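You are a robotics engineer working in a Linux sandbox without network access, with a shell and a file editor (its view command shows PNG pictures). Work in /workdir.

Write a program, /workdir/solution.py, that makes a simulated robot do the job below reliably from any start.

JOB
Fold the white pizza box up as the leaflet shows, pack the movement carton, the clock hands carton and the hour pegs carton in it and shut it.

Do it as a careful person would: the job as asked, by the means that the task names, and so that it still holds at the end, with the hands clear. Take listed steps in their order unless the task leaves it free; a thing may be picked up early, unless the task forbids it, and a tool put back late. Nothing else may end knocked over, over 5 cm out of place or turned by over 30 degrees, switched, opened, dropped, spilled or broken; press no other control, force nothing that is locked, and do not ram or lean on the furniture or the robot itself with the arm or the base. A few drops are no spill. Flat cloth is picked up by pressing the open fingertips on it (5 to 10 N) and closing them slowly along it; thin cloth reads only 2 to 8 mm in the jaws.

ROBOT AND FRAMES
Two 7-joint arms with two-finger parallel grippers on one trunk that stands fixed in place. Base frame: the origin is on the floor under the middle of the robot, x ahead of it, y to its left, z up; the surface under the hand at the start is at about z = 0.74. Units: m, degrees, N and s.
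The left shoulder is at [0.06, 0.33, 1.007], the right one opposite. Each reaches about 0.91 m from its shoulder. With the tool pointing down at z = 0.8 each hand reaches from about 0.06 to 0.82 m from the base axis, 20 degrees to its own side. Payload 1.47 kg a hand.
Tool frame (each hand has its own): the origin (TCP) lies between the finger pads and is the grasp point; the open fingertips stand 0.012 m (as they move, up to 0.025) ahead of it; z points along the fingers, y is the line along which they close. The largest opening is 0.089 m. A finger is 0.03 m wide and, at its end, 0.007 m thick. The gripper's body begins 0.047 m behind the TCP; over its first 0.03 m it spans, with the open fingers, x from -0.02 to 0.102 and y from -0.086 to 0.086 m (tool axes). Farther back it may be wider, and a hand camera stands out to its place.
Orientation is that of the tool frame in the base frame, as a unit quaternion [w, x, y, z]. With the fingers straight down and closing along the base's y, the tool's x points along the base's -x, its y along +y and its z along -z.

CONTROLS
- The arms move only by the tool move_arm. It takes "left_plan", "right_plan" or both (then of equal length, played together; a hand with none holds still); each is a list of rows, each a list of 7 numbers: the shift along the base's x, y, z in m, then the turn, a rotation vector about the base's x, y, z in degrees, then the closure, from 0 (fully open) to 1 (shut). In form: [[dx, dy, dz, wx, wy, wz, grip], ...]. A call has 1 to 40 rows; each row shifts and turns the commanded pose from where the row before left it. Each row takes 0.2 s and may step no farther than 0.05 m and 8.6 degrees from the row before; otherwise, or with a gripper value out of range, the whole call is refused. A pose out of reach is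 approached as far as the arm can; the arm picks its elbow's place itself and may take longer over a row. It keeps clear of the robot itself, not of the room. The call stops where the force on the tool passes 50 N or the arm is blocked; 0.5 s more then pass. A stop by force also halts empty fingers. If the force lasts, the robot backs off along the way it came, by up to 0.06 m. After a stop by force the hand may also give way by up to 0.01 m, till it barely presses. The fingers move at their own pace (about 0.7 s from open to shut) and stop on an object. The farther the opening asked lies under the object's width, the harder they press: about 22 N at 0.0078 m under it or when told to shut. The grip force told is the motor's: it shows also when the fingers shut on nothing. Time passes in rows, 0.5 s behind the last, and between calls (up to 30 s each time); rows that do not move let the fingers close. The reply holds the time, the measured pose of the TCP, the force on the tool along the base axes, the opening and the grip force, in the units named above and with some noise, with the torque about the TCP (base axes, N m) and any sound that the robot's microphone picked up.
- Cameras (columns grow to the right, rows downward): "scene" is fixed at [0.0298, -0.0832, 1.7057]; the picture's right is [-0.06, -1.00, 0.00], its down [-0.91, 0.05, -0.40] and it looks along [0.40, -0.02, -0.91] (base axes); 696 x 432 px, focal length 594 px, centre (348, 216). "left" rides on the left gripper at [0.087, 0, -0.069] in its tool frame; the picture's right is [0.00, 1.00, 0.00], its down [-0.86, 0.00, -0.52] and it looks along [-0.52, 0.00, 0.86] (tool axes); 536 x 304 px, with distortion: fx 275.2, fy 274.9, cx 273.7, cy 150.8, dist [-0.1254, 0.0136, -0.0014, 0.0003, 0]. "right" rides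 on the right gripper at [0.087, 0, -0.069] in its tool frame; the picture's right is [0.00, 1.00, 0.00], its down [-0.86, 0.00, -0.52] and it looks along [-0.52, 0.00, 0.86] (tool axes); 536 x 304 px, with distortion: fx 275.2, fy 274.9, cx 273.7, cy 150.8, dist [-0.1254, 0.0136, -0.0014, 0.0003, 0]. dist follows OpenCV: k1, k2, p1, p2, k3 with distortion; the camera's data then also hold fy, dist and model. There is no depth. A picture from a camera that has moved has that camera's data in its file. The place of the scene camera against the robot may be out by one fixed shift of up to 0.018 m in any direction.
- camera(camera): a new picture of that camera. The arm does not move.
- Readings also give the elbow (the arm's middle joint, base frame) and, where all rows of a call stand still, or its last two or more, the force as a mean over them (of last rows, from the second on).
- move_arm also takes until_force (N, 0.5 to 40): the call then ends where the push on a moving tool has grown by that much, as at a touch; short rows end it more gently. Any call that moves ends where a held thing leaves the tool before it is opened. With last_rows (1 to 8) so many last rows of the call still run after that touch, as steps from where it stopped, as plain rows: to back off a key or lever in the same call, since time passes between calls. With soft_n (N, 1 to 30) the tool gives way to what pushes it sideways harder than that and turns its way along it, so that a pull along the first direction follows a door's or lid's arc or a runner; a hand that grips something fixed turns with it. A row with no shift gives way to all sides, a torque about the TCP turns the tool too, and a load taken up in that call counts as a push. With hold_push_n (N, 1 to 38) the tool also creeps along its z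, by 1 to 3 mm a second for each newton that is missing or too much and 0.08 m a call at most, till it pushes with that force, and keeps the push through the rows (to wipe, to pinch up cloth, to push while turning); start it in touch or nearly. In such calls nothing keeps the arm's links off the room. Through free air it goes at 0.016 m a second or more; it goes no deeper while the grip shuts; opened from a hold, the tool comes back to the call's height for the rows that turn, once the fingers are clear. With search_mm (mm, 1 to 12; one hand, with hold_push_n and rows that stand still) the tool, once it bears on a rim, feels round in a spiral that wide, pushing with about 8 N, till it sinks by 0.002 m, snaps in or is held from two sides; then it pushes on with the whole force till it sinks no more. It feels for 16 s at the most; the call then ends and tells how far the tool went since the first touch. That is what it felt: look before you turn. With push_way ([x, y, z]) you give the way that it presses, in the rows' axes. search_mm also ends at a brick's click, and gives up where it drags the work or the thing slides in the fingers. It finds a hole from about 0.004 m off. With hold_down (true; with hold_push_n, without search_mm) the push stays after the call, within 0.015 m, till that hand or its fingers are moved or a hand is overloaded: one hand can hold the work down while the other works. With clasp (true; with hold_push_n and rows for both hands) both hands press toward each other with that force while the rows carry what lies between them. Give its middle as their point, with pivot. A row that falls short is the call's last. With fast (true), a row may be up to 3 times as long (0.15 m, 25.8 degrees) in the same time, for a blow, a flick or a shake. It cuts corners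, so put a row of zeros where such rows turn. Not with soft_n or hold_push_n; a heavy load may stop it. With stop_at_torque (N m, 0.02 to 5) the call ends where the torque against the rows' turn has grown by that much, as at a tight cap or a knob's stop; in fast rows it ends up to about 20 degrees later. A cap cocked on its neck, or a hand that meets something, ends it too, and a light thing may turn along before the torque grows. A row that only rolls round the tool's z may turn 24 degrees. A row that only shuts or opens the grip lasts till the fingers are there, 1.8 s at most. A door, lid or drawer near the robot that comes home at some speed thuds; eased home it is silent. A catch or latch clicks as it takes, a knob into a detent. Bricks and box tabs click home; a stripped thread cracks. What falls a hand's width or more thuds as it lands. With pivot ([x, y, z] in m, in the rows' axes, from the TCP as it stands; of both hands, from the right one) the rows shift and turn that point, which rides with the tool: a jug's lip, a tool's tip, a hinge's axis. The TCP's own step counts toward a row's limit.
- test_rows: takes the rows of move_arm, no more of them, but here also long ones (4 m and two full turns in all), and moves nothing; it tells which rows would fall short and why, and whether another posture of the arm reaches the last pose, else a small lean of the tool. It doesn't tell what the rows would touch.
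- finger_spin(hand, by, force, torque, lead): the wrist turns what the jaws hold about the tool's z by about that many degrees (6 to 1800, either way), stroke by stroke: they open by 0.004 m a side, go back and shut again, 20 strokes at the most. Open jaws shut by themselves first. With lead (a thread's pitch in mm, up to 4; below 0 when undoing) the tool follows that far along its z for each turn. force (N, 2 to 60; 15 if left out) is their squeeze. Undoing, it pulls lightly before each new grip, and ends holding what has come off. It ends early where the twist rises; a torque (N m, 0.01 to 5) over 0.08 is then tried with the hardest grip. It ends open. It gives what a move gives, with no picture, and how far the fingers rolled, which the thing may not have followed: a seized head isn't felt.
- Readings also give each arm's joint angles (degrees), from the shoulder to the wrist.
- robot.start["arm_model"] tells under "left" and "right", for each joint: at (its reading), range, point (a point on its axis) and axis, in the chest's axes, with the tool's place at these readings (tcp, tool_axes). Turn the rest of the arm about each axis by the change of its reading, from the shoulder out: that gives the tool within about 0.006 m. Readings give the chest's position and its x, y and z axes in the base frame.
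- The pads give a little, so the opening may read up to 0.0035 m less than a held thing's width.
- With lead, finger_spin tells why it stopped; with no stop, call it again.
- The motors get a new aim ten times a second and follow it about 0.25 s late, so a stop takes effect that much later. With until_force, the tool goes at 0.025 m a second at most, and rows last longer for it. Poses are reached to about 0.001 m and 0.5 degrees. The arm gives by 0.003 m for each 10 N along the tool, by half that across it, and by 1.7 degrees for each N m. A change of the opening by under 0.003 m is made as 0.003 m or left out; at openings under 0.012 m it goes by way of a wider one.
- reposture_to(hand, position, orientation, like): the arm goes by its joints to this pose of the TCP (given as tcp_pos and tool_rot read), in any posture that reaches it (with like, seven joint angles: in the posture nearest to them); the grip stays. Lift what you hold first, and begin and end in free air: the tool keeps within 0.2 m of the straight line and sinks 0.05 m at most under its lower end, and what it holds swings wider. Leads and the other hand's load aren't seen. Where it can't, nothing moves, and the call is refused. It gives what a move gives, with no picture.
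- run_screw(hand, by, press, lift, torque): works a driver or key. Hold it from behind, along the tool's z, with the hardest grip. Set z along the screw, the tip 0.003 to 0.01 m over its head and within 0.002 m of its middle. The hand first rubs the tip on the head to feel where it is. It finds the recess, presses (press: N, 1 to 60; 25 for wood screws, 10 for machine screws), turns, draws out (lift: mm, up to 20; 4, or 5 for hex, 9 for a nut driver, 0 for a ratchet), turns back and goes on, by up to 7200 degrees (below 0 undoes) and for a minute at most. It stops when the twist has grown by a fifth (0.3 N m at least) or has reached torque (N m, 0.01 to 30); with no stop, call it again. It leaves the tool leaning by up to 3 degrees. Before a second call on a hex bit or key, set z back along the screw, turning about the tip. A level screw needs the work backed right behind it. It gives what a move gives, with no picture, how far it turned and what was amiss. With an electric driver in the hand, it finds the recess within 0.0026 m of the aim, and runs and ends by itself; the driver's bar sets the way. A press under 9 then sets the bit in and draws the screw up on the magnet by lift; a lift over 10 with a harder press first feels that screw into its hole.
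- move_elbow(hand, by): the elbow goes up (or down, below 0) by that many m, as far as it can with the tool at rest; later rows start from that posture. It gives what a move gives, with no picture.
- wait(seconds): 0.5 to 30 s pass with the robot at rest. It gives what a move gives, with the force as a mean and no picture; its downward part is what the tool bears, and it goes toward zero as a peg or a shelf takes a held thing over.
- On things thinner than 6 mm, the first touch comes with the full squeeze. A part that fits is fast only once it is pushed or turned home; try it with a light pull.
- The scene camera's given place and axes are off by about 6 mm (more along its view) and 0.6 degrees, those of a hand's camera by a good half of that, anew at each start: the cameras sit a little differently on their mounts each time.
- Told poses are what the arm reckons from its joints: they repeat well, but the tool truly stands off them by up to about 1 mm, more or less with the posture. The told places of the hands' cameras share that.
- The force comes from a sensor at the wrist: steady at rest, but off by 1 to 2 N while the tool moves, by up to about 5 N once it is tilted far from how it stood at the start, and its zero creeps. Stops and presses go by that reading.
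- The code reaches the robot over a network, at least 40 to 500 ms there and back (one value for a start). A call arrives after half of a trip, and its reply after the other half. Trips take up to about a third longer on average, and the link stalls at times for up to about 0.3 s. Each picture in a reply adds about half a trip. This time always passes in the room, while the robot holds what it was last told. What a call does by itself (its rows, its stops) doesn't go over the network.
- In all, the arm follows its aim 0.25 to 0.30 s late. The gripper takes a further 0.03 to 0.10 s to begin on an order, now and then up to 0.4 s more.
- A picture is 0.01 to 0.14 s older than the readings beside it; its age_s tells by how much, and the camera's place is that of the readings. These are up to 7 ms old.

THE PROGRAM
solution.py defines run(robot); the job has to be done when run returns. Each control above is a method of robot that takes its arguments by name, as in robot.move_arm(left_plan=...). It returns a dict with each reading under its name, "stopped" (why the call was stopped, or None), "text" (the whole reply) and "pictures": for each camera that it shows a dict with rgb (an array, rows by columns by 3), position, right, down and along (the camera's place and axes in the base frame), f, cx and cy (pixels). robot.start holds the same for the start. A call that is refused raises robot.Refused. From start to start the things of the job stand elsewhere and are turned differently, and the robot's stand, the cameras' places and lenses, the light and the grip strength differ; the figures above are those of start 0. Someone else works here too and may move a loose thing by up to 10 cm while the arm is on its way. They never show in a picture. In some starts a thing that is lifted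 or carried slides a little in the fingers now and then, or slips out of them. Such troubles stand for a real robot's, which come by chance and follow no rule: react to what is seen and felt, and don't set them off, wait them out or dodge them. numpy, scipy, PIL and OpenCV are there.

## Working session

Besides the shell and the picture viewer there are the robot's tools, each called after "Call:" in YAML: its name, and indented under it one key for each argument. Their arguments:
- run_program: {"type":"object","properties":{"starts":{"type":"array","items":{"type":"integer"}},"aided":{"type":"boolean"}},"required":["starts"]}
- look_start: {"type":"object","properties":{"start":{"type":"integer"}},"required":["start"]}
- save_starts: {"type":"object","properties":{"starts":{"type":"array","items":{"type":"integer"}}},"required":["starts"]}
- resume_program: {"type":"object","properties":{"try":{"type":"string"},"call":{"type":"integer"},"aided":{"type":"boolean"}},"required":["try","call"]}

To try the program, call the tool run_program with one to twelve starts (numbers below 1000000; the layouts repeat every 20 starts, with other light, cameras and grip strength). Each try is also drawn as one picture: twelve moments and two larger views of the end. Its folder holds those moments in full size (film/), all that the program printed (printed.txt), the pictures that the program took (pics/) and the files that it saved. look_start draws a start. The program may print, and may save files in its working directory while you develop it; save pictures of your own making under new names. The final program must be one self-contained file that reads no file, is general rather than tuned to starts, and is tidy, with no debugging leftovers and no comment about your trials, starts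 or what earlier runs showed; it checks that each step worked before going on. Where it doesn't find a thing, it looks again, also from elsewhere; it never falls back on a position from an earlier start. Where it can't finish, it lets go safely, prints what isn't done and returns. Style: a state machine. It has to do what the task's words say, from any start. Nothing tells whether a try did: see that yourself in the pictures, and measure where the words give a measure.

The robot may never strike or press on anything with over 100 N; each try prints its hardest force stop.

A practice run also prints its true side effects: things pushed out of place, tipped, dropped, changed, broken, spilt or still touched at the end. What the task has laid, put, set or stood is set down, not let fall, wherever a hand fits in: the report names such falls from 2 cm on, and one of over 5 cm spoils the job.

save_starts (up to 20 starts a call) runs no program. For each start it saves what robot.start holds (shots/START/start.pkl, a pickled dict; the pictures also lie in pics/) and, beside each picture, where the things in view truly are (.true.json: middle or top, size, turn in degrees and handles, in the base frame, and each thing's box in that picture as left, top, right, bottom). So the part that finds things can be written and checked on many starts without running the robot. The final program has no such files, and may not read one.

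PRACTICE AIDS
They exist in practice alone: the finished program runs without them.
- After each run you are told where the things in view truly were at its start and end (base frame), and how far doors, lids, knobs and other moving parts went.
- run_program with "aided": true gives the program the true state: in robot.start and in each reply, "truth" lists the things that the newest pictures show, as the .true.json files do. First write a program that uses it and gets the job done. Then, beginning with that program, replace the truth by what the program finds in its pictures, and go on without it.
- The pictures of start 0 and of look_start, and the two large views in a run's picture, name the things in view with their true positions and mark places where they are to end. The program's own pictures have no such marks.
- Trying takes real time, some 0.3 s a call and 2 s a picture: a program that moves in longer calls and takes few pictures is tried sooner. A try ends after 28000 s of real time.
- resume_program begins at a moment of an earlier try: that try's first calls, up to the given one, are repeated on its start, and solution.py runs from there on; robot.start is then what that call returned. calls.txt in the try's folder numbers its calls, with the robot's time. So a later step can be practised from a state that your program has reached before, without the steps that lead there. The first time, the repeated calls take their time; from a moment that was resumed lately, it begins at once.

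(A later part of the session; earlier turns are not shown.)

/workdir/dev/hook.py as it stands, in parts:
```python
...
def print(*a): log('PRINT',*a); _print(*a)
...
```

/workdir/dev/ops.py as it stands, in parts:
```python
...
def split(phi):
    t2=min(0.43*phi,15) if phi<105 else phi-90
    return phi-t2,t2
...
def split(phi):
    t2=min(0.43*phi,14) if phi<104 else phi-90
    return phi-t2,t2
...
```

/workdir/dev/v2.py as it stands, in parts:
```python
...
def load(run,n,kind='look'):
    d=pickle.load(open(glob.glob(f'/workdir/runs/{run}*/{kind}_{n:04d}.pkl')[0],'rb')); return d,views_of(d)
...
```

```bash
cd /workdir; sed -n 1,330p src/i_job.py
```

```text
# ---------------------------------------------------------------- both hands at the box

class Job:
    """The robot, and all that is believed about the things on the table."""

    def __init__(self, robot):
        self.robot, self.reply = robot, robot.start
        self.box = self.around = None
        self.guesses = self.possible = []
        self.cartons, self.packed, self.failed_grips = {}, [], []
        self.lost = False
        self.tries = 1
        self.clicks = 0
        self.hands = [Hand(self, "left"), Hand(self, "right")]
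        self.planner = Planner(self)

    def call(self, method, **arguments):
        self.reply = getattr(self.robot, method)(**arguments)
        self.clicks += str(self.reply.get("heard")).count("click")
        return self.reply

    def rest_pose(self, hand):
        return Pose.of_tip((330, 500 * hand.side, 220), tool_axes(heading(32 * hand.side)), 0)

    def fly(self, goals):
        goals = {hand: goal for hand, goal in goals.items() if not hand.is_near(goal)}
        for hand, poses in self.planner.routes(goals):
            hand.play(poses, step=48, swing=8.4)
            hand.raise_elbow()

    def high_views(self):
        views, y = [], (160, 210, 270)[self.tries % 3]
        for x, lean in ((340, 20), (380, 0), (430, -20)):
            self.fly({hand: Pose.of_tip((x, y * hand.side, 310), tool_axes(heading(190 * hand.side), X, lean), 0)
                      for hand in self.hands})
            views += [hand.view() for hand in self.hands]
        return views

    def view_pose(self, hand, spot, camera):
        """A pose over a spot in the world, or as near as the arm gets; camera counts from the
        arm's own direction."""
        bearing, far = hand.bearing(spot), np.clip(np.linalg.norm((spot - hand.shoulder)[:2]), 300, 640)
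        tip = (*(hand.shoulder + far * heading(bearing))[:2], spot[2])
        return Pose.of_tip(tip, tool_axes(heading(bearing + camera)), 0)

    def expect(self, guesses):
        """Name the ways in which creases may stand after the work that now begins."""
        self.guesses = self.possible = guesses

    def read(self, views):
        """Bring the belief about the box up to date. Guesses are kept till views decide them."""
        box, lead = read_box(views, self.box, self.guesses)
        self.lost = box is None
        if self.lost:
            raise Trouble("the box is not where it was")
        self.box, self.guesses = box, self.guesses if lead < 4 else []
        return views

    def look(self, *hands):
        return self.read([hand.view() for hand in hands])

    def inspect(self, hand):
        """Look at the box; while creases stay in doubt, look at them from other sides too."""
        views, start = self.look(hand), hand.now
        for swing in (80, -80, 40, -40, 130, -130):
            if self.guesses and len(views) < 3:
                spot = self.box.outlines()[NAMES.index(next(iter(self.guesses[0])))].mean(0)
                camera = math.degrees(math.atan2(start.axes[1, 0], start.axes[0, 0])) + swing
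                pose = Pose.of_tip((*spot[:2], max(spot[2] + 90, 140)), tool_axes(heading(camera)), hand.opening)
                if self.planner.clearance(hand, pose) > 5:
                    self.fly({hand: pose})
                    views = self.read(views + [hand.view()])
        self.guesses = []

    @property
    def unpacked(self):
        return [carton for carton in CARTONS if carton.name not in self.packed]

    def note_cartons(self, views):
        for carton in self.unpacked:
            sighting = find_carton(views, self.box, carton)
            if sighting:
                self.cartons[carton.name] = sighting

    def find_again(self):
        views = self.high_views()
        self.box = find_box(views, self.box) or self.box
        self.read(views)

    def slide_box(self, place):
        """Take the box by a side that stands, or press on it while none does, and slide it to a place."""
        sides = [(99 * out[0], y, 30) for side, out in SIDES for y in (-45, 0, 45) if self.box.angles[f"{side} side"] > 70]
        choices = [Choice(hand, [Pose.of_tip(spot, tool_axes(camera, Y, lean), 36 if sides else 80)], abs(lean) / 4, None)
                   for hand in self.hands for spot in sides or [(0, -60, 3), (0, -120, 3)]
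                   for camera in (Y, -Y) for lean in (0, 20, -20)]
        margins = self.planner.margins_of(choices, np.array([self.box.place, place])).min(0)
        hand, (pose,), *_ = choices[np.argmax(margins.clip(max=AMPLE) - [c.cost for c in choices])]
        self.fly({other: self.rest_pose(other) for other in self.hands if other is not hand})
        self.fly({hand: withdrawn(pose).in_world(self.box.place)})
        self.look(hand)
        if sides:
            hand.move([withdrawn(pose, 65)])
            hand.lower_to(pose)
            hand.move([pose.opened(0)] * 4)
        else:
            hand.hold(pose, 10)
        start, change = hand.aim, place - self.box.place
        change[2] = wrap(change[2])
        hand.play([start.in_world(self.box.place + share * change) for share in np.linspace(0, 1, 6)[1:]], step=10, swing=3)
        self.box = self.box.but(place=place)
        if sides:
            hand.move([hand.aim.opened(pose.opening)] * 3)
        hand.lift_off()
        self.look(hand)

    def is_free(self, pose, passing):
        """Whether a hand at a pose in box axes keeps off all that stands up, also while creases
        pass these angles."""
        balls = arm_balls(*pose, pose.tcp, pose.tcp)[:HAND]
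        return all((self.box.but(angles, (0, 0, 0)).distance(balls) - RADII[:HAND]).min() > 8 for angles in [{}, *passing])

    def works(self, ways, poses_of):
        """Each hand with each way to do a piece of work."""
        return [Choice(hand, [raised(poses[0]), *poses], 0, way)
                for way in ways for poses in [poses_of(way)] for hand in self.hands]

    def holds(self, spots, passing):
        """Each way to hold the box down at one of the spots while creases pass these angles."""
        choices = []
        for (rank, spot), way, lean, side in itertools.product(enumerate(spots), range(0, 360, 30), (12, 24, 35), (1, -1)):
            pose = press_at((*spot, 3), tool_axes(heading(way + 90 * side), heading(way), lean))
            if self.is_free(pose, passing):
                choices += [Choice(hand, [withdrawn(pose), pose], lean / 8 + rank / 2, None) for hand in self.hands]
        return choices

    def arrange(self, works, holds):
        """Plan a piece of work, and slide the box to where it can be done."""
        for _ in range(4):
            plan = self.planner.best(works, holds)
            if plan.margin < -15:
                break
            if plan.place is self.box.place:
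                return plan
            self.slide_box(plan.place)
        raise Trouble("there is no room to work")

    def prepare(self, works, holds, force):
        """Hold the box down with one hand and bring the other over its work."""
        plan = self.arrange(works, holds)
        self.fly({choice.hand: choice.poses[0].in_world(self.box.place) for choice in (plan.hold, plan.work)})
        self.look(*self.hands)
        if np.linalg.norm((self.box.place - plan.place)[:2]) > 25:
            raise Trouble("the box has moved")
        plan.hold.hand.hold(plan.hold.poses[1], force)
        self.inspect(plan.work.hand)
        self.fly({plan.work.hand: plan.work.poses[0].in_world(self.box.place)})
        return plan.work.hand, plan.work.detail

    def let_go(self):
        for hand in self.hands:
            if hand.holding:
                hand.lift_off()

    def back_off(self):
        """Take both hands off the work, the holding one last. One that is hemmed in goes again."""
        for hand in 2 * sorted(self.hands, key=lambda hand: hand.holding):
            try:
                hand.retreat()
            except (Trouble, self.robot.Refused) as trouble:
                print(f"backing off: {trouble}")


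# ---------------------------------------------------------------- the steps
#
# Each step does its work, looks at the result and says whether it is good. It may be entered
# again at any time, and then goes on from what it sees.

def spread(name, low, high):
    return [{name: angle} for angle in range(low, high + 1, 4)]


def survey(job):
    """Find the blank and all around it, and calibrate the hand cameras on the blank's outline."""
    job.box = job.around = None
    for hand in job.hands:
        hand.mount[:] = 0
    high = job.high_views()
    job.box = find_box(high, Box((0, 0, 0)))
    if job.box is None:
        return False
    job.around, low = Surroundings(high, job.box), []
    for camera in (100, 0, -100):
        job.fly({hand: job.view_pose(hand, to_world(job.box.place, vec(0, y, 150)), camera * hand.side)
                 for hand, y in zip(job.hands, (120, -240))})
        low += [hand.view() for hand in job.hands]
    views = high + low
    job.box = fit_box(views, job.box, {}, (14, 10, 7, 4, 2.5, 2.5), mounts=[hand.mount for hand in job.hands])[0]
    job.around = Surroundings(high, job.box)
    job.note_cartons(views)
    return all(share_seen(group, job.box) > 0.55 for group in (high, low[0::2], low[1::2]))


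def raise_flap(job, name, hinge, out, length, spots, goal, most):
    """Crease a side, a wing or the lid's flap till it rests at about the goal angle."""
    def poses(flap):
        return [flap.ready_pose(FLAP_SCOOP), flap.arc_pose(50), flap.arc_pose(100), flap.press_pose(15),
                flap.press_pose(150 if most else 80)]

    def check():
        hand.move([raised(flap.press_pose(15))])
        job.inspect(hand)
        job.fly({hand: raised(flap.press_pose(15)).in_world(job.box.place)})

    ears = [ear for ear, panel in PANELS.items() if panel.parent == name]
    guesses = [guess | dict.fromkeys(ears, bend) for guess in spread(name, 0, 120) for bend in ((0, -18, -35) if ears else (0,))]
    hand, flap = job.prepare(job.works([Flap(hinge, out, length, side) for side in (1, -1)], poses),
                             job.holds(spots, [{name: angle} for angle in (60, 100, 125, 155)]), 30)
    bent = 100
    if job.box.angles[name] < 25:
        job.expect(guesses)
        lift_flap(hand, flap, FLAP_SCOOP._replace(force=7 + 1.5 * min(job.tries, 4)), bent)
        check()
    for _ in range(3):
        if not 25 < job.box.angles[name] < goal - 4:
            break
        job.expect(guesses)
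        bent = overbend(hand, flap, min(bent + (goal - job.box.angles[name]) / SET_SHARE, 168), most)
        check()
    return job.box.angles[name] > goal - 7


def raise_side(job, side, out):
    spots = [(x * out[0], y) for y in (0, 35, -35) for x in (0, -20, -40)]
    return raise_flap(job, f"{side} side", 96.5 * out, out, 49.1, spots, 86, 30)


def raise_wing(job, side, out):
    spots = [(x * out[0], y) for y in (-215, -180) for x in (-35, 0)]
    return raise_flap(job, f"{side} wing", 92 * out - 247 * Y, out, 39.4, spots, 95, 15)


def raise_lid_flap(job):
    return raise_flap(job, "flap", -314 * Y, -Y, 40, [(0, -200), (0, -175), (0, -155)], 45, 15)


def fold_ear(job, name, across, end):
    side = PANELS[name].parent
    spots = [(x * across[0], y * end[1]) for x, y in ((0, -20), (0, -50), (-40, -50))]
    hand, ear = job.prepare(
        job.works([Ear(across, end, camera) for camera in (X, Y, -X, -Y)],
                  lambda ear: [ear.pose(angle) for angle in (-55, 20, 90, 155)]),
        job.holds(spots, [{name: angle} for angle in (90, 125, 155)]), 18)
    if job.box.angles[name] < 78:
        job.expect([guess | {side: job.box.angles[side] - sag} for guess in spread(name, -38, 120) for sag in (0, 6)])
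        turn_ear_in(hand, ear, job.box.angles[name] - 28, min(150 + 5 * job.tries, 165))
        hand.move([raised(ear.pose(45))])
        job.inspect(hand)
    return job.box.angles[name] > 74


def strip_guesses():
    """How the strip may lie: flat, creased, curled, caught on the floor or locked."""
    def strip(wall, top, inner):
        return {"front wall": wall, "wall top": top, "inner wall": inner}

    squared = {f"{side} {part}": 89.5 for side, _ in SIDES for part in ("side", "front ear")}
    return ([strip(0, 0, 0), strip(89.5, 90, 90) | squared, strip(89.5, 76, 103) | squared]
            + [strip(wall, top, 2) for wall in range(10, 51, 5) for top in (12, 21, 30, 39)]
            + [strip(wall, *knee) for wall in (44, 50, 56) for knee in ((54, 28), (54, 42), (50, 60), (35, 65))])


def fold_front_wall(job):
    """Raise the front wall, roll the inner wall over the ears and lock its two tabs in the floor."""
    def poses(strip):
        return [strip.ready_pose(STRIP_SCOOP), strip.knee_pose(88, 48, 0, 12), strip.curl_pose(89, 174).shifted(-15 * Y),
                strip.wall_pose(46, 67), strip.jaw_pose(90, 15), strip.jaw_pose(180, -12, 72)]

    def wall():
        return job.box.angles["front wall"]

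    def check():
        over = Pose.of_tip((0, 130, 150), strip.axes(0), hand.opening)
        hand.move([over])
        job.inspect(hand)
        job.fly({hand: over.in_world(job.box.place)})

    hand, strip = job.prepare(job.works([Strip(91.5 * Y, Y, 101.1, side) for side in (-1, 1)], poses),
                              job.holds([(0, -55), (35, -50), (-35, -50)], []), 30)
    if wall() < 25:
        job.expect(strip_guesses())
        crease_strip(hand, strip, STRIP_SCOOP._replace(force=5 + 2 * min(job.tries, 4)))
        check()
    if 25 <= wall() < 75:
        job.expect(strip_guesses())
        curl_strip(hand, strip)
        roll_strip(hand, strip)
        check()
    if wall() < 75:
        return False
    job.expect(strip_guesses())
    thickness, height = lock_strip(hand, strip, (0,) if job.tries == 1 else (0, 45, -45))
    check()
    return thickness < 13 and height < 52.5 and wall() > 85 and (job.clicks >= 2 or job.tries > 2)


Pick = namedtuple("Pick", "carton hand place width spare")


def grip_pose(place, height, opening):
    return Pose.of_tip((*place[:2], height), tool_axes(heading(place[2])), min(opening, FULL_OPENING))


def finger_room(job, carton, pose):
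    """How far the fingers at a pose in world axes keep from the walls and from the other cartons."""
    points = np.array([pose.tip((x, side * (pose.opening / 2 + out), -8))
                       for x in (-15, -5, 5, 15) for out in (0, 8) for side in (1, -1)])
    gaps = [job.box.distance(points).min() - HALF_CARD]
    for other in CARTONS:
        if other is not carton and other.name in job.cartons:
            place, _, size, _ = job.cartons[other.name]
            local = to_local(other.spot, to_local(job.box.place, points)) if other.name in job.packed else to_local(place, points)
            gaps.append((abs(local) - size / 2)[:, :2].max(1).min())
    return min(gaps)


def choose_pick(job):
    """The first carton in the list that the fingers can get down beside, and how to take it."""
    judged = []
    for (rank, carton), quarter, spare, hand in itertools.product(enumerate(job.unpacked), range(4), (16, 7), job.hands):
        place, floor, size, _ = job.cartons[carton.name]
```

```bash
cd /workdir; sed -n 331,570p src/i_job.py; cat dev/hook.py; cat dev/log.sh dev/ed.py
```

```text
        pick = Pick(carton, hand, place + 90 * quarter * Z, size[1 - quarter % 2], spare)
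        if pick.width < FULL_OPENING - 10:
            over, down = (grip_pose(pick.place, height, pick.width + spare) for height in (HOVER, floor + 5))
            failures = sum(np.linalg.norm(wrap(pick.place - failed, 180)) < 8 for failed in job.failed_grips)
            judged.append((min(job.planner.reach(hand, [over, down]), AMPLE) + 12 * min(finger_room(job, carton, down) - 3, 0)
                           + spare - pick.width / size[1] * 10 - 40 * rank - 25 * failures, pick))
    return max(judged, key=lambda entry: entry[0])[1]


def sight(job, carton, views, *floor):
    """Where the views show a carton. If they do not, it has to be searched for."""
    job.cartons[carton.name] = find_carton(views, job.box, carton, *floor)
    if job.cartons[carton.name] is None:
        del job.cartons[carton.name]
        raise Trouble(f"the {carton.name} is not in view")
    return job.cartons[carton.name]


def take_carton(job, pick):
    """Look at the carton, feel for what it lies on, look once more and grip it. Gives the pose of that grip."""
    def follow(views, *floor):
        change = sight(job, carton, views, *floor).place - place
        change[2] = wrap(change[2], 90)
        if np.linalg.norm(change) > 18:
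            raise Trouble(f"the {carton.name} has moved")
        return place + change

    carton, hand, place, width, spare = pick
    job.fly({hand: grip_pose(place, HOVER, width + spare)})
    views = [hand.view()]
    job.note_cartons(views)
    place = follow(views)
    _, floor, size, _ = job.cartons[carton.name]
    hand.play([grip_pose(place, height, width + spare) for height in (HOVER, max(floor + size[2] + 25, 60))])
    hand.play([grip_pose(place, floor - 14, width + spare)], step=4, until_force=3)
    if hand.now.tip()[2] > floor + 7:
        job.failed_grips.append(place)
        hand.retreat()
        sight(job, carton, [hand.view()])
        raise Trouble(f"the fingers did not get down beside the {carton.name}")
    floor = hand.now.tip()[2]
    grip = grip_pose(follow([hand.view()], floor, 1.5), floor + 2.5, width - 3)
    hand.play([grip.opened(hand.opening)] + [grip] * 4)
    del job.cartons[carton.name]
    if not hand.grips(width):
        raise Trouble(f"the fingers missed the {carton.name}")
    return grip


def carry(job, pick, goal):
    """Take the held carton just over the box's walls to a pose in world axes, allow for how it
    lies in the fingers, and lower it till it rests on something. True if that is about the goal."""
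    hand = pick.hand
    other = next(other for other in job.hands if other is not hand)
    hand.play(job.planner.route(hand, hand.world_aim(), hand.roll(), raised(goal, 68), other.balls(), 68)[1], carrying=True)
    held = find_carton([hand.view()], job.box, pick.carton, 65, 4)
    if held and held.floor > 45:
        along = goal.axes[:, 0]
        goal = goal.shifted(along * np.clip((hand.now.tip() - held.place * (1, 1, 0)) @ along, -25, 25))
        hand.play([raised(goal, 68)], carrying=True)
    if not hand.play([goal.shifted(15 * Z)], step=8, until_force=3, carrying=True) or hand.reading("force")[2] < 1:
        hand.play([goal.shifted(-7 * Z)], step=3, until_force=2, carrying=True)
    return hand.now.tip()[2] < goal.tip()[2] + 13


def pack(job):
    """Take the next carton from where it lies and set it down at its spot in the box."""
    if any(carton.name not in job.cartons for carton in job.unpacked):
        job.note_cartons(job.read(job.high_views()))
    if any(carton.name not in job.cartons for carton in job.unpacked):
        raise Trouble("a carton is not in view")
    pick = carton, hand, place, width, _ = choose_pick(job)
    period = 90 if carton.size[0] == carton.size[1] else 180
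    turned = wrap(place[2] - job.cartons[carton.name].place[2], period)
    plan = job.arrange([Choice(hand, [grip_pose(carton.spot + angle * Z, height, width - 3) for height in (HOVER, 5.5)], 0, None)
                        for angle in turned + np.arange(0, 360, period)], [])
    job.fly({other: job.rest_pose(other) for other in job.hands if other is not hand})
    job.fly({hand: plan.work.poses[0].opened(0).in_world(job.box.place)})
    job.look(hand)
    grip = take_carton(job, pick)
    try:
        placed = carry(job, pick, plan.work.poses[1].in_world(job.box.place))
    except Trouble:
        if not hand.grips(width):
            raise
        placed = False
    if not placed:
        carry(job, pick, grip)
    hand.move([hand.aim.opened(width + 12)] * 3)
    hand.move([raised(hand.aim)])
    place = sight(job, carton, job.look(hand) if placed else [hand.view()], 3).place
    off = to_local(carton.spot, to_local(job.box.place, place * (1, 1, 0)))
    if abs(off[0]) < 9 and abs(off[1]) < 6 and abs(wrap(place[2] - job.box.place[2] - carton.spot[2], period)) < 8:
        job.packed.append(carton.name)
    return carton.name in job.packed


def floor_holds(job, lift):
    """Ways for the left hand to hold the packed box down by its floor, between the cartons, while the lid rises."""
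    poses = [press_at((-20, y, 3), tool_axes(heading(camera), Y, lean))
             for y in (0, 15, 30) for lean in (12, 18, 24, 30) for camera in range(30, 151, 15)]
    return [Choice(job.hands[0], [withdrawn(pose), pose], 0, None) for pose in poses
            if job.is_free(pose, [dict(zip(("back wall", "lid"), back_and_lid(lift)))])]


def lid_guesses(job):
    """How the lid may stand: sprung back, held over the box, or with its flap tucked in."""
    flap = min(job.box.angles["flap"], 66)
    return [{"lid": lid, "back wall": back, "flap": bent} for back, lid, bent in (
        [(back, lid, flap) for back in range(0, 61, 5) for lid in range(0, back + 1, 10)]
        + [(90, lid, flap) for lid in range(24, 77, 4)] + [(87, lid, 89) for lid in (78, 83, 88, 93)])]


def lid_lift(job):
    return job.box.angles["back wall"] + job.box.angles["lid"]


def crease_back_wall(job):
    flap = job.box.angles["flap"]
    works = job.works((X, -X), lambda camera: [hook_pose(camera, lift, flap) for lift in (0, 35, 70, 100)])
    hand, camera = job.prepare(works, floor_holds(job, 100), 18)
    if lid_lift(job) < 15:
        job.expect(lid_guesses(job))
        hook_lid(hand, camera, flap)
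        job.inspect(hand)
    return lid_lift(job) > 15


def tuck_lid_in(job):
    """One hand pushes the lid over and then backs the box; the other tucks the flap in."""
    def look(low, high):
        job.guesses = job.possible
        job.look(front)
        if not low < lid_lift(job) < high:
            raise Trouble("the lid did not follow the hand")

    front, back = job.hands
    behind, ready = (Pose.of_tip((0, y, z), tool_axes(-Y, -Y, lean), 0) for y, z, lean in ((-340, 220, 0), (-380, 170, 42)))
    job.prepare([Choice(back, [behind, ready, raise_pose(24), raise_pose(127), stop_pose(-94, 7)], 0, None)],
                floor_holds(job, 127), 18)
    job.expect(lid_guesses(job))
    lift = lid_lift(job) - ramp(lid_lift(job), (30, 90), (8, 16))
    back.move([ready, shove_pose(*back_and_lid(lift), ramp(lift, (40, 90), (42, 30)), -25)])
    back.move([raise_pose(lift)], step=20)
    back.move([raise_pose(angle) for angle in np.linspace(lift, 127, 22)[1:]])
    front.move([withdrawn(front.aim, 75)], step=20)
    front.move(sweep(front.aim, FRONT_VIEW, 0))
    look(110, 140)
    back.move([lower_pose(lid) for lid in np.linspace(37, 66, 12)[1:]], step=10)
    look(150, 170)
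    flap = job.box.angles["flap"]
    front.move([catch_pose(X, flap).shifted(25 * Z)])
    front.move([catch_pose(X, flap + 5)], step=6)
    back.shift(vec(0, -20, 20), step=10)
    back.move([stop_pose(-135, 80), stop_pose(-118, 8)])
    back.move([stop_pose(-94, 7)], step=5)
    stations = np.array([(68, flap + 3), (70.5, 78), (73, 100), (75, 120), (80, 118)])
    front.move([tuck_pose(X, *between) for a, b in zip(stations, stations[1:]) for between in np.linspace(a, b, 5)[1:]])
    front.shift(vec(0, 16, 3), step=4)
    front.shift(60 * Z, step=10)
    front.move([FRONT_VIEW])
    look(165, 190)
    back.shift(vec(0, -30, 20), step=10)
    back.move([raised(back.aim)])


def shut_lid(job):
    """Tuck the lid's flap in, press the lid home and see that it stays."""
    front = job.hands[0]
    if lid_lift(job) < 165:
        tuck_lid_in(job)
    job.expect(lid_guesses(job))
    job.fly({front: Pose.of_tip((0, 58, 150), tool_axes(X), 0).in_world(job.box.place)})
    front.move([Pose.of_tip((0, 58, 90), tool_axes(X), 0)])
    front.move([Pose.of_tip((0, 60, 51.5), tool_axes(X), 0)], step=4, until_force=12)
    job.call("wait", seconds=3)
    front.shift(100 * Z, step=20)
    views = [front.view()]
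    front.move([FRONT_VIEW])
    job.read(views + [front.view()])
    return lid_lift(job) > 176


def rest(job):
    job.fly({hand: job.rest_pose(hand) for hand in job.hands})
    return True


# ---------------------------------------------------------------- the state machine

State = namedtuple("State", "name step arguments")
SIDES, ENDS = (("near", -X), ("far", X)), (("front", Y), ("back", -Y))
STATES = [
    State("find the things", survey, ()),
    *(State(f"raise the {side} side", raise_side, (side, out)) for side, out in SIDES),
    *(State(f"turn in the {side} {end} ear", fold_ear, (f"{side} {end} ear", across, way))
      for end, way in ENDS for side, across in SIDES),
    State("fold and lock the front wall", fold_front_wall, ()),
    *(State(f"raise the {side} wing", raise_wing, (side, out)) for side, out in SIDES),
    State("raise the lid's flap", raise_lid_flap, ()),
    *(State(f"pack the {nth} carton", pack, ()) for nth in ("first", "second", "third")),
    State("crease the back wall", crease_back_wall, ()),
    State("shut the lid", shut_lid, ()),
    State("take the hands away", rest, ()),
]
MOST_TRIES = 8


def attempt(job, state):
    """Run a state once. True if it reached its goal; either way the hands end off the box."""
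    try:
        if job.lost:
            job.find_again()
        done = state.step(job, *state.arguments)
        job.let_go()
        return done
    except (Trouble, job.robot.Refused) as trouble:
        print(f"{state.name}: {trouble}")
        job.guesses = job.possible
        job.back_off()
        return False


def run(robot):
    job, index = Job(robot), 0
    while index < len(STATES) and job.tries <= MOST_TRIES:
        if attempt(job, STATES[index]):
            index, job.tries, job.planner.wariness = index + 1, 1, 0
            job.expect([])
        else:
            job.tries += 1
    if index < len(STATES):
        print("Not done:", ", ".join(state.name for state in STATES[index:]))
    else:
        print("The box is folded, packed and shut.")


# ================================================================ DEV HOOK
import pickle, base64, time, traceback, zlib
np.set_printoptions(precision=1, suppress=True, linewidth=220)
_LOG=[]
def log(*a):
    if not _LOG: _LOG.append(open('log.txt','w'))
    _LOG[0].write(' '.join(str(x) for x in a)+'\n'); _LOG[0].flush()
_print=print
def print(*a): log('PRINT',*a); _print(*a)
def _name(n): return n.replace('white pizza box ','').replace('left','far').replace('right','near').replace('lid wing','wing').replace('lid flap','flap')
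def _short(n): return ''.join(w[0] for w in n.split()) if ' ' in n and n!='far wing' else {'far wing':'fwi'}.get(n,n)
class Spy:
    def __init__(s,robot):
        s.r=robot; s.start=robot.start; s.Refused=robot.Refused; s.n=OPT.get('call',0); s.T={}; s.fresh={}; s.job=None; s.t=0; s.looks=0
        if 'left_tcp_pos' not in s.start: s.start={**s.start,**robot.wait(seconds=0.5)}; s.n+=1
    def __getattr__(s,m):
        def f(**k):
            rep=getattr(s.r,m)(**k); s.n+=1
            for t in rep.get('truth') or []:
                s.T[_name(t['name'])]=t; s.fresh[_name(t['name'])]=t
            if m=='camera': return rep
            s.t=rep.get('time',s.t)
            job=s.job; job.reply=rep
            fr=[x.name for x in traceback.extract_stack()[:-1] if x.name not in('call','play','move','shift','f','_mv2')][-1]
            t=f"  [{s.n}] {s.t:.0f} {fr}"
            for h in job.hands:
                if h.name+'_plan' in k or (m!='move_arm' and h.now.tip()[2]<100):
                    p,F=(h.pose,h.force) if job.box else (h.now,h.reading('force'))
                    t+=f" {h.name[0]}{p.tip()} F{F} w{p.opening:.0f}"
            if m=='move_elbow':
                h=[h for h in job.hands if h.name==k['hand']][0]; t+=f" {h.name} elbow off {np.linalg.norm(arm_posture(h.shoulder,*h.now[:2])[1]-h.joints()[0][3]):.0f}"
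            if rep.get('stopped'): t+=' STOP '+('touch' if 'as was asked' in rep['stopped'] else rep['stopped'][:200])
            for key in rep:
                if 'heard' in key or 'reach' in key: t+=f' {key}={rep[key]}'
            if fr!='fly' or 'STOP' in t or 'reach' in t: log(t)
            return rep
        return f
def true_box(spy,belief):
    ang={n:float(spy.T[n]['now']) for n in NAMES[1:] if n in spy.T}
    b=Box((0,0,0),belief.angles|ang); ns=[n for n in NAMES[1:] if n in spy.fresh]
    if len(ns)<3: return None
    A=b.points(np.array([NAMES.index(n) for n in ns]),np.array([PANELS[n].hinge for n in ns]))[:,:2]
    B=np.array([spy.fresh[n]['pivot'][:2] for n in ns])*1000
    w=np.array([0.05 if 'wing' in n or 'ear' in n else 1 for n in ns])[:,None]
    am,bm=(A*w).sum(0)/w.sum(),(B*w).sum(0)/w.sum(); a,c=(A-am)*w,B-bm
    yaw=math.degrees(math.atan2((a[:,0]*c[:,1]-a[:,1]*c[:,0]).sum(),(a*c).sum()))
    return b.but(place=vec(*(bm-turn(Z,yaw)[:2,:2]@am),yaw))
_View=View.__init__
def _vi(self,picture,mount,balls,around=None):
    _View(self,picture,mount,balls,around); p=dict(picture); p['rgb']=cv2.imencode('.png',p['rgb'])[1]; self.raw=(p,mount,balls,around and around.leaflet,around and around.edge)
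View.__init__=_vi
_view=Hand.view
def _hv(self):
    spy=self.job.robot
    if getattr(spy,'lastview',-9)!=spy.n: spy.fresh={}
    v=_view(self); spy.lastview=spy.n; return v
Hand.view=_hv
_read=read_box
def report(spy,box,tb,names):
    d=box.place-tb.place
    return f"err {d[0]:.1f} {d[1]:.1f} {wrap(d[2]):.2f} "+' '.join(f"{_short(n)} {box.angles[n]:.0f}/{tb.angles[n]:.0f}" for n in NAMES[1:] if n in names or abs(box.angles[n]-tb.angles[n])>4)
def read_box(views,box,guesses):
    spy=SPY[0]; t=time.process_time(); got,lead=_read(views,box,guesses); names=guesses[0] if guesses else []; t=time.process_time()-t
    tb=true_box(spy,got or box) if spy.T else None
    pickle.dump(dict(views=[v.raw for v in views],box=(box.place,box.angles),guesses=guesses,true=tb and (tb.place,tb.angles),T=spy.fresh,got=got and (got.place,got.angles)),open(f'look_{spy.n:04d}.pkl','wb'))
    if got is None: log(f' LOOK {spy.n} FAILED')
    else: log(f' LOOK {spy.n} seen {share_seen(views,got):.2f}'+(f' lead {lead:.0f}' if guesses else '')+f' moved {got.place-box.place}',report(spy,got,tb,names) if tb else ' '.join(f"{_short(n)} {got.angles[n]:.0f}" for n in names))
    return (tb,99) if OPT.get('truth') and tb else (got,lead)
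_fit=fit_box
def fit_box(views,box,*a,**k):
    r=_fit(views,box,*a,**k)
    if k.get('mounts'):
        spy=SPY[0]; pickle.dump(dict(views=[v.raw for v in views],box=(box.place,box.angles),T=spy.T),open(f'survey_{spy.n:04d}.pkl','wb'))
        log(' SEEN',[tuple(int(x.sum()) for x in edge_tally([v],r[0],2.5))[::-1] for v in views])
    return r
_fc=find_carton
def find_carton(views,box,carton,*floors):
    s=_fc(views,box,carton,*floors); spy=SPY[0]; t=spy.T.get(carton.name)
    pickle.dump(dict(views=[v.raw for v in views],carton=carton.name,floors=floors,box=(box.place,box.angles),T=spy.fresh),open(f'carton_{spy.n:04d}.pkl','wb'))
    log(' CARTON',spy.n,carton.name[:5],s and f'{s.place.round()} floor {s.floor:.0f} h {s.size[2]:.0f} misfit {s.misfit:.1f}',t and f"true {np.array(t['centre'])*1000-TABLE} {t['yaw']} {t['tilt']}"); return s
_best=Planner.best
def _describe(c):
    if c is None: return '-'
    p=c.poses[-1]; z=p.axes[:,2]
    return f"{c.hand.name} cam{math.degrees(math.atan2(p.axes[1,0],p.axes[0,0])):.0f} lean{math.degrees(math.acos(min(1,-z[2]))):.0f}@{math.degrees(math.atan2(-z[1],-z[0])):.0f} {p.tip().round()}"
def _b(self,works,holds,*a,**k):
    t=time.process_time(); p=_best(self,works,holds,*a,**k)
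    log(f" PLAN margin {p.margin:.0f} box {self.job.box.place}",'' if p.place is self.job.box.place else f'-> {p.place}','work',_describe(p.work),'hold',_describe(p.hold),f'{time.process_time()-t:.1f}s'); return p
Planner.best=_b
SPY=[]
_init=Job.__init__
def _ji(self,robot):
    spy=Spy(robot); SPY.append(spy); spy.job=self; _init(self,spy)
    if OPT.get('state'):
        s=pickle.loads(zlib.decompress(base64.b64decode(OPT['state'])))
        self.box=Box(*s['box']); self.around=Surroundings.__new__(Surroundings); self.around.__dict__=s['around']; self.around.free=self.around.free.astype(np.float32)
        self.cartons={k:Sighting(*v) if len(v)==4 else Sighting(v[0],v[1],[c.size for c in CARTONS if c.name==k][0],v[2]) for k,v in s['cartons'].items()}; self.packed=s.get('packed',[]); spy.T=s['T']
        for h,m,o in zip(self.hands,s['mounts'],s['openings']): h.mount[:]=m; h.opening=o
        STATES[:]=STATES[s['index']:]
    if 'only' in OPT: STATES[:]=[x for x in STATES if _ALL.index(x.name) in (0,11,12,13)]
    if 'last' in OPT: STATES[:]=[x for x in STATES if _ALL.index(x.name)<=OPT['last']]
Job.__init__=_ji
_ALL=[s.name for s in STATES]
def save_state(job,index):
    a=dict(job.around.__dict__); a['free']=np.round(a['free'].clip(-4,120)).astype(np.int8)
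    pickle.dump(dict(index=index,call=job.robot.n,time=job.robot.t,box=(job.box.place,job.box.angles),around=a,cartons={k:tuple(v) for k,v in job.cartons.items()},T=job.robot.T,packed=job.packed,
                     mounts=[h.mount for h in job.hands],openings=[h.opening for h in job.hands],start={k:v for k,v in job.robot.start.items() if k not in('pictures','truth','text')}),open(f'state_{index:02d}.pkl','wb'))
_attempt=attempt
def attempt(job,state):
    i=_ALL.index(state.name); spy=job.robot
    log(f'STATE {i} {state.name} try {job.tries} call {spy.n} t {spy.t:.0f} {time.strftime("%H:%M:%S")}')
    try: ok=_attempt(job,state)
    except BaseException: log(traceback.format_exc()); raise
    if i==0 and job.box and job.around:
        tb=true_box(spy,job.box) if spy.T else None
        log(' SURVEY',job.box.place,tb and report(spy,job.box,tb,[]),'edge',job.around.edge,'leaflet',job.around.leaflet,*[h.mount for h in job.hands])
    if ok: save_state(job,i+1); log(' DONE',spy.n)
    else:
        log('FAILED',state.name)
        if job.tries>=OPT.get('tries',9): job.tries=99
    return ok

def peek(job,names,cams=('scene','left','right'),tag=''):
    spy=job.robot; spy.fresh={}
    for c in cams:
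        spy.camera(camera=c)
        if all(n in spy.fresh for n in names): break
    log('   TRUE',tag,*(f"{_short(n)} {spy.fresh[n]['now']:.0f}" if n in spy.fresh else f'{_short(n)} ?' for n in names))
def sync(job):
    spy=job.robot; spy.fresh={}
    for c in ('scene','left','right'): spy.camera(camera=c)
    job.box=true_box(spy,job.box) or job.box
STRIP=['front wall','wall top','inner wall','near side','far side','near front ear','far front ear']
#!/bin/bash
# log.sh RUNPREFIX [grep-v pattern]
cd /workdir; for d in runs/$1*; do echo "== $d"; if [ "$2" = "s" ]; then grep -v '^  \[' $d/log.txt; else cat $d/log.txt; fi | sed 's/\[ */[/g; s/  */ /g; s/ \]/]/g' | cut -c1-${3:-200}; done
import glob
def sub(f,a,b):
    f=glob.glob(f'/workdir/src/{f}*.py')[0] if len(f)==1 else f
    s=open(f).read(); assert s.count(a)>=1,(f,a); open(f,'w').write(s.replace(a,b,1))
def between(f,a,b,new):
    """replace from marker a up to (not including) marker b"""
    f=glob.glob(f'/workdir/src/{f}*.py')[0] if len(f)==1 else f
    s=open(f).read(); i=s.index(a); j=s.index(b,i+1) if b else len(s); open(f,'w').write(s[:i]+new+s[j:])
```

```bash
cd /workdir; ls shots | tr '\n' ' '; ls runs/080_start47 runs/080_start47/pics | head -80; ls shots/47 shots/47/pics; cat dev/v2.py; cat dev/evalread.py
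```

```text
0 1 10 100 101 102 103 104 105 106 107 108 109 11 110 111 112 113 114 115 116 117 118 119 12 120 121 122 123 124 125 126 127 128 129 13 130 131 132 133 134 135 136 139 14 15 16 17 18 19 2 26 3 4 47 5 6 7 8 9 runs/080_start47:
calls.txt
film
film.png
log.txt
pics
printed.txt
solution.py

runs/080_start47/pics:
000_left.json
000_left.png
000_right.json
000_right.png
000_scene.json
000_scene.png
005_left.json
005_left.png
006_right.json
006_right.png
010_left.json
010_left.png
011_right.json
011_right.png
015_left.json
015_left.png
016_right.json
016_right.png
020_left.json
020_left.png
021_right.json
021_right.png
026_left.json
026_left.png
027_right.json
027_right.png
032_left.json
032_left.png
033_right.json
033_right.png
037_left.json
037_left.png
038_right.json
038_right.png
042_left.json
042_left.png
043_right.json
043_right.png
047_left.json
047_left.png
048_right.json
048_right.png
052_left.json
052_left.png
053_right.json
053_right.png
057_left.json
057_left.png
058_right.json
058_right.png
062_left.json
062_left.png
063_right.json
063_right.png
067_left.json
067_left.png
068_right.json
068_right.png
073_left.json
073_left.png
074_right.json
074_right.png
080_left.json
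080_left.png
081_right.json
081_right.png
085_left.json
085_left.png
086_right.json
086_right.png
shots/47:
pics
start.pkl

shots/47/pics:
000_left.json
000_left.png
000_left.true.json
000_right.json
000_right.png
000_right.true.json
000_scene.json
000_scene.png
000_scene.true.json
import sys,glob,pickle,time
for f in sorted(glob.glob('/workdir/src/*.py')): exec(open(f).read())
np.set_printoptions(precision=1,suppress=True,linewidth=200)
def views_of(d):
    out=[]
    for p,m,b,*l in d['views']:
        a=None
        if l and l[0] is not None: a=Surroundings.__new__(Surroundings); a.leaflet=l[0]; a.edge=l[1] if len(l)>1 else 200
        p=dict(p); p['rgb']=cv2.imdecode(p['rgb'],1); out.append(View(p,m,b,a))
    return out
def load(run,n,kind='look'):
    d=pickle.load(open(glob.glob(f'/workdir/runs/{run}*/{kind}_{n:04d}.pkl')[0],'rb')); return d,views_of(d)
def draw(view,box,sc=1.5,lines=False):
    im=cv2.resize((view.rgb*(0.55+0.45*view.clear[...,None]))[...,::-1].clip(0,255).astype(np.uint8),None,fx=sc,fy=sc,interpolation=cv2.INTER_CUBIC)
    if box is None: return im
    e=expected_edges(view,box); o,s=match_edges(view,e,2.5)
    for p,k in zip(e.pixels,s): cv2.circle(im,tuple(np.round(((p+.5)*sc-.5)*4).astype(int)),5,(0,255,0) if k else (0,0,255),-1,cv2.LINE_AA,2)
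    return im
def sheet(ims,cols,f='/workdir/v/a.png'):
    H=max(a.shape[0] for a in ims); W=max(a.shape[1] for a in ims); S=np.zeros(((len(ims)+cols-1)//cols*H,cols*W,3),np.uint8)
    for i,a in enumerate(ims): S[i//cols*H:i//cols*H+a.shape[0],i%cols*W:i%cols*W+a.shape[1]]=a
    cv2.imwrite(f,S)
if __name__=='__main__':
    ims=[]
    for a in sys.argv[1:]:
        run,n,*w=a.split(':'); d,vs=load(run,int(n)); w=w[0] if w else 'got'
        for v in vs:
            im=draw(v,Box(*d[w]) if d.get(w) else None); cv2.putText(im,a,(4,14),0,0.5,(0,255,255),1); ims.append(im)
    sheet(ims,2)
import sys; sys.path.insert(0,'/workdir/dev')
import v2
from v2 import *
src=open('/workdir/src/d_vision.py').read()
for a,b in zip(sys.argv[4::2],sys.argv[5::2]):
    assert a in src,a; src=src.replace(a,b)
exec(src.replace('< 0.55:','< 0:').replace('< LEAST_SEEN:','< 0:'),v2.__dict__)
fs=sorted(glob.glob(f'/workdir/runs/{sys.argv[1]}*/look_*.pkl'))[::int(sys.argv[2])]; rng=np.random.default_rng(0); rows=[]
for f in fs:
    d=pickle.load(open(f,'rb'))
    if not d['true']: continue
    vs=v2.views_of(d); b0=Box(*d['box']); tb=Box(*d['true'])
    if sys.argv[3]=='moved':
        b0=b0.but(place=b0.place+heading(rng.uniform(0,360))*rng.uniform(15,100)+Z*rng.uniform(-8,8)); d['guesses']=[]; b0.angles=dict(d['got'][1]) if d['got'] else b0.angles
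    b,lead=v2.read_box(vs,b0,d['guesses'])
    sh=[(lambda e,k:k.sum()/max(e.sum(),30))(*v2.edge_tally(vs,b,r)) for r in (2.5,4)]
    e=b.place-tb.place; ae=max(abs(b.angles[n]-tb.angles[n]) for n in (d['guesses'][0] if d['guesses'] else ['lid']))
    rows.append((np.hypot(*e[:2]),abs(wrap(e[2])),ae if lead>=4 else 0,*sh,v2.edge_tally(vs,b,2.5)[1].sum(),f[14:-4]))
R=np.array([r[:-1] for r in rows]); good=R[:,0]<7
np.set_printoptions(precision=2)
print(len(R),'good',good.sum(),'err pct',np.percentile(R[good,0],[50,90,99]),'yaw',np.percentile(R[good,1],[50,90,99]),'angle',np.percentile(R[good,2],[50,90,97,100]))
print('good share2.5',np.percentile(R[good,3],[0,2,5,20,50]),'share4',np.percentile(R[good,4],[0,2,5,20,50]))
if (~good).any():
    for r in sorted((r for r in rows if r[0]>=7),key=lambda r:-r[3])[:12]: print('bad',np.array(r[:-1]),r[-1])
```

```bash
cd /workdir; cat > /tmp/cs.py <<'E'
import cv2,glob,numpy as np
ss=sorted(int(d.split('/')[-1]) for d in glob.glob('/workdir/shots/*'))
ims=[]
for s in ss:
    if s<100 and s not in (26,47): continue
    im=cv2.imread(f'/workdir/shots/{s}/pics/000_right.png'); im=cv2.resize(im,(268,152),interpolation=cv2.INTER_AREA); cv2.putText(im,str(s),(4,16),0,0.55,(0,0,255),2); ims.append(im)
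while len(ims)%6: ims.append(ims[0]*0)
cv2.imwrite('/workdir/v/a.png',np.vstack([np.hstack(ims[i:i+6]) for i in range(0,len(ims),6)]))
E
python3 /tmp/cs.py
```

```text
(no output)
```

View /workdir/v/a.png

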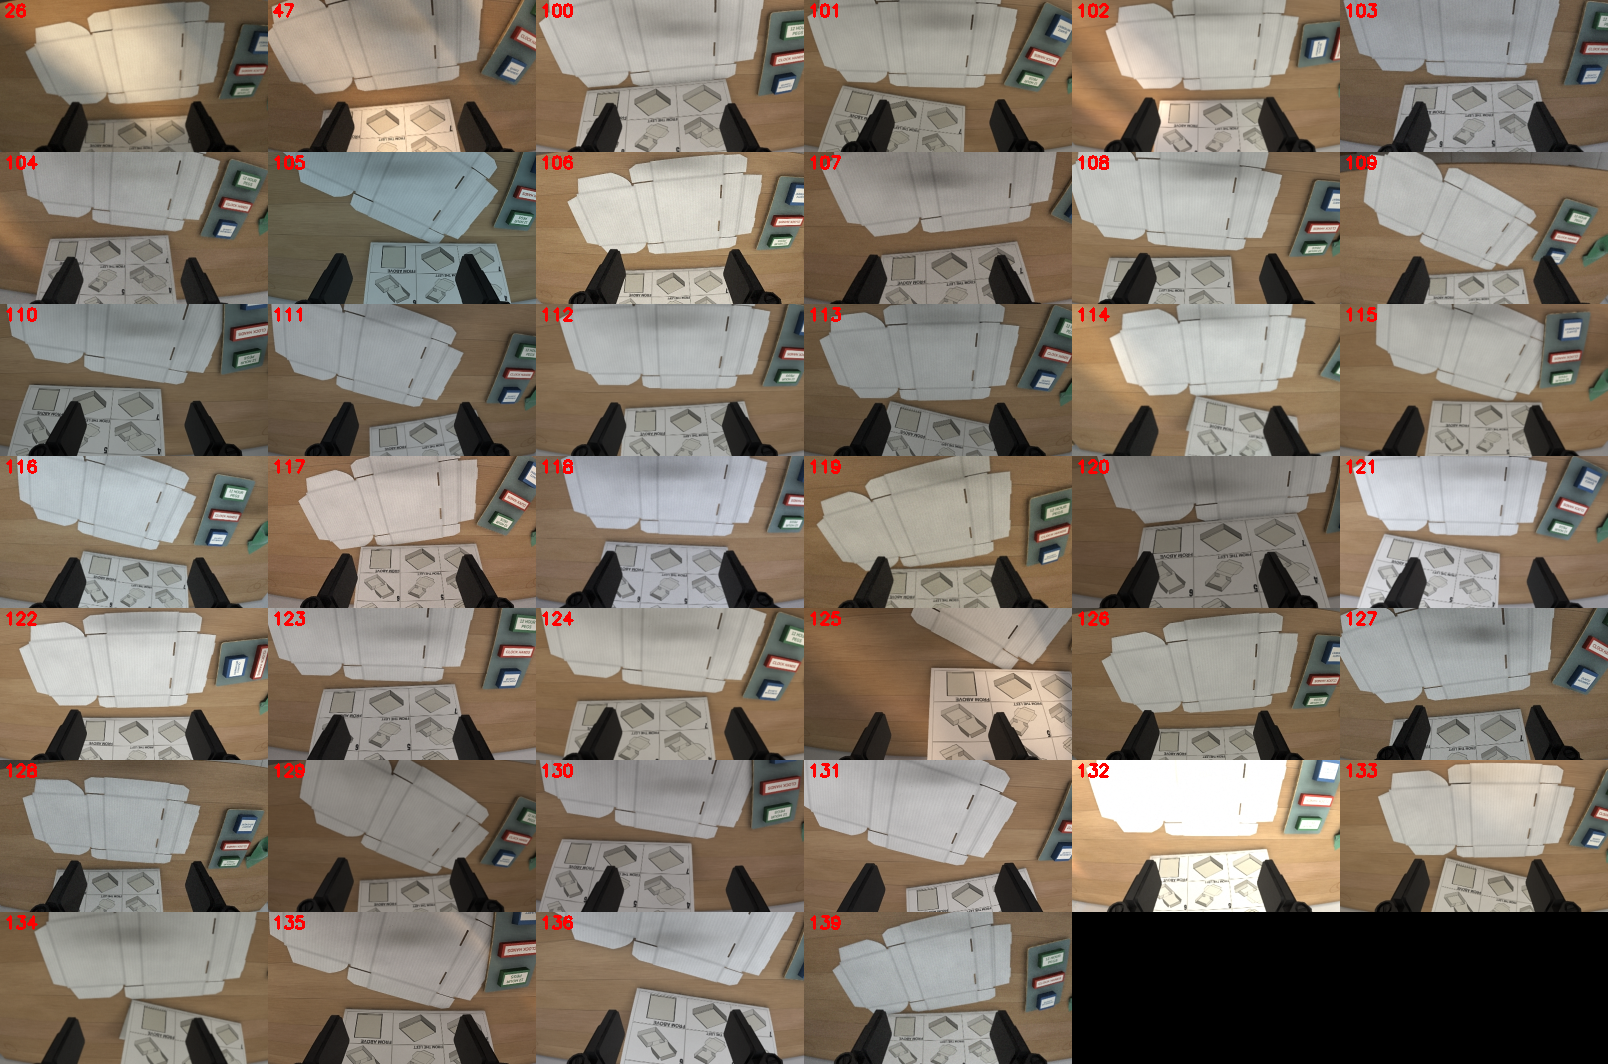

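```bash
cd /workdir; python3 - <<'E'
import json
d=json.load(open('shots/47/pics/000_right.true.json'))
print(type(d), (d if isinstance(d,list) else d.keys()))
E
cat dev/geo0.py | head -30; sed -n 1,60p dev/mock.py
```

```text
<class 'dict'> dict_keys(['time_s', 'things'])
import json,numpy as np,collections
acc=collections.defaultdict(list)
poses={}
for i in range(20):
    T={}
    for c in ['scene','left','right']:
        for t in json.load(open(f'shots/{i}/pics/000_{c}.true.json'))['things']: T[t['name']]=t
    b=T['white pizza box']; c=np.array(b['centre'])
    # yaw from pivots along the spine
    num=np.zeros(2)
    for n,t in T.items():
        if n.split('box ')[-1] in ('back wall','lid','lid flap','front wall','wall top','inner wall') and 'pivot' in t:
            d=(np.array(t['pivot'])-c)[:2]; s=1 if 'front' in n or 'top' in n or 'inner' in n else -1
            num+=s*d*np.linalg.norm(d)
    a=np.arctan2(num[1],num[0])-np.pi/2
    poses[i]=[*c[:2],np.degrees(a)]
    R=np.array([[np.cos(a),-np.sin(a),0],[np.sin(a),np.cos(a),0],[0,0,1]])
    print(i,b['yaw'],np.degrees(a).round(2))
    for n,t in T.items():
        if 'pizza' in n:
            for k in ('centre','pivot','top'):
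                if k in t: acc[n,k].append((np.array(t[k])-c)@R)
            if 'axis' in t: acc[n,'axis'].append(np.array(t['axis'])@R/1000)
            if 'handles' in t: acc[n,'handle'].append((np.array(t['handles'][0])-c)@R)
            if 'shut_open' in t: acc[n,'so'].append(np.array(t['shut_open'])/1000)
for k in sorted(acc): print(k,len(acc[k]),(np.mean(acc[k],0)*1000).round(1),(np.std(acc[k],0)*1000).round(1))
json.dump(poses,open('dev/poses.json','w'))
# kinematic mock: runs the whole state machine without physics or pictures
exec(open('/workdir/dev/plan.py').read().split("def arrange(")[0])
class Mock:
    class Refused(Exception): pass
    def __init__(s,start): s.start=start; s.r={k:v for k,v in start.items() if k.startswith(('left','right'))}; s.r['stopped']=None; s.rows=0; s.calls=0
    def wait(s,seconds): s.rows+=seconds*5; return dict(s.r,stopped=None)
    def move_arm(s,**k):
        r=s.r; r['stopped']=None; s.calls+=1; s.rows+=3
        fr=[f.name for f in traceback.extract_stack()]
        for h in('left','right'):
            for row in k.get(h+'_plan',[]):
                assert np.linalg.norm(row[:3])<=0.05 and np.linalg.norm(row[3:6])<=8.6 and 0<=row[6]<=1,(row,fr); s.rows+=1
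                r[h+'_tcp_pos']=vec(*r[h+'_tcp_pos'])+row[:3]
                R=turn_by(vec(*row[3:6]))@Rotation.from_quat(np.roll(r[h+'_tool_rot'],-1)).as_matrix(); r[h+'_tool_rot']=np.roll(Rotation.from_matrix(R).as_quat(),1)
                r[h+'_width']=(1-row[6])*0.0888; r[h+'_grasp_force']=10
                z=(r[h+'_tcp_pos']*1000-TABLE+R[:,2]*finger_reach(r[h+'_width']*1000))[2]
                if 'until_force' in k and 'lower_to' not in fr and 'turn_ear_in' not in fr and z<(51 if 'lock_strip' in fr else 3): r['stopped']='as was asked'; break
                w=arm_posture(vec(60,330 if h=='left' else -330,267),r[h+'_tcp_pos']*1000-TABLE,R)
                if w[3]<(-30 if 'fly' in fr else 0) and s.calls>3: WARN[f'{h} {fr[-6:-4]}']=round(min(w[3],WARN.get(f'{h} {fr[-6:-4]}',0)))
        return dict(r)
import traceback
def joints(self):
    w,e,_,_=arm_posture(self.shoulder,*self.now[:2]); P=np.array([self.shoulder]*3+[e,e,w,w]); return P,np.tile(np.eye(3),(3,1))[:7]
Hand.joints=joints; Hand.view=lambda self:None
def wrapstep(name,after):
    f=globals()[name]
    def g(hand,*a,**k):
        try: r=f(hand,*a,**k)
        except Trouble as t:
            if 'slipped' not in str(t): raise
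            r=None
        hand.job.box=hand.job.box.but(after(hand.job)); return r
    globals()[name]=g
cur=lambda job:list(job.guesses[0])[0]
Hand.force=property(lambda self: vec(0,0,0))
_gu=get_under
def get_under(*a):
    try: _gu(*a)
    except Trouble as t:
        if 'slipped' not in str(t): raise
for n,a in (('lift_flap',lambda j:{cur(j):55}),('overbend',lambda j:{cur(j):93}),('turn_ear_in',lambda j:{cur(j):90}),('crease_strip',lambda j:strip_guesses()[25]),('curl_strip',lambda j:strip_guesses()[-6]),('roll_strip',lambda j:strip_guesses()[2]),('hook_lid',lambda j:{'back wall':34})): wrapstep(n,a)
def read_box(v,b,g):
    fr=traceback.extract_stack()
    for f in fr:
        if f.name=='look' and 'low' in sys._getframe(len(fr)-1-fr.index(f)).f_locals:
            L=sys._getframe(len(fr)-1-fr.index(f)).f_locals; return b.but({'back wall':90,'lid':(L['low']+L['high'])/2-90}),9
    if fr[-3].name=='shut_lid': b=b.but({'lid':92})
    return b,9
def find_carton(views,c,floors=()):
    if floors!=(3,) or 'take_carton' in [f.name for f in traceback.extract_stack()]: return HOME.get(c.name) or Sighting(vec(480,160,100),12,0)
    if floors==(3,) and 'take_carton' not in [f.name for f in traceback.extract_stack()]: return Sighting(vec(*to_world(JOB.box.place,c.spot*(1,1,0))[:2],c.spot[2]+JOB.box.place[2]),3,0)
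    return JOB.cartons.get(c.name) or Sighting(vec(480,160,100),12,0)
Job.high_views_=Job.high_views
_routes=Planner.route
for n in [int(a) for a in sys.argv[1:]]:
    WARN={}; JOB=job=layout(n); HOME=dict(job.cartons); job.robot=Mock(job.robot.start); job.tries=1; t=time.time()
    job.clicks=2; job.high_views()
    for camera in (90,-90): job.fly({hand: job.view_pose(hand, to_world(job.box.place, vec(0, y, 150)), camera * hand.side) for hand, y in zip(job.hands, (120, -240))})
    res=[attempt(job,s) for s in STATES[1:]]
    print(n,''.join('.' if r else 'F' for r in res),job.robot.calls,'calls',round(job.robot.rows/5),'s',WARN or '',f'{time.time()-t:.0f}s',flush=True)
```

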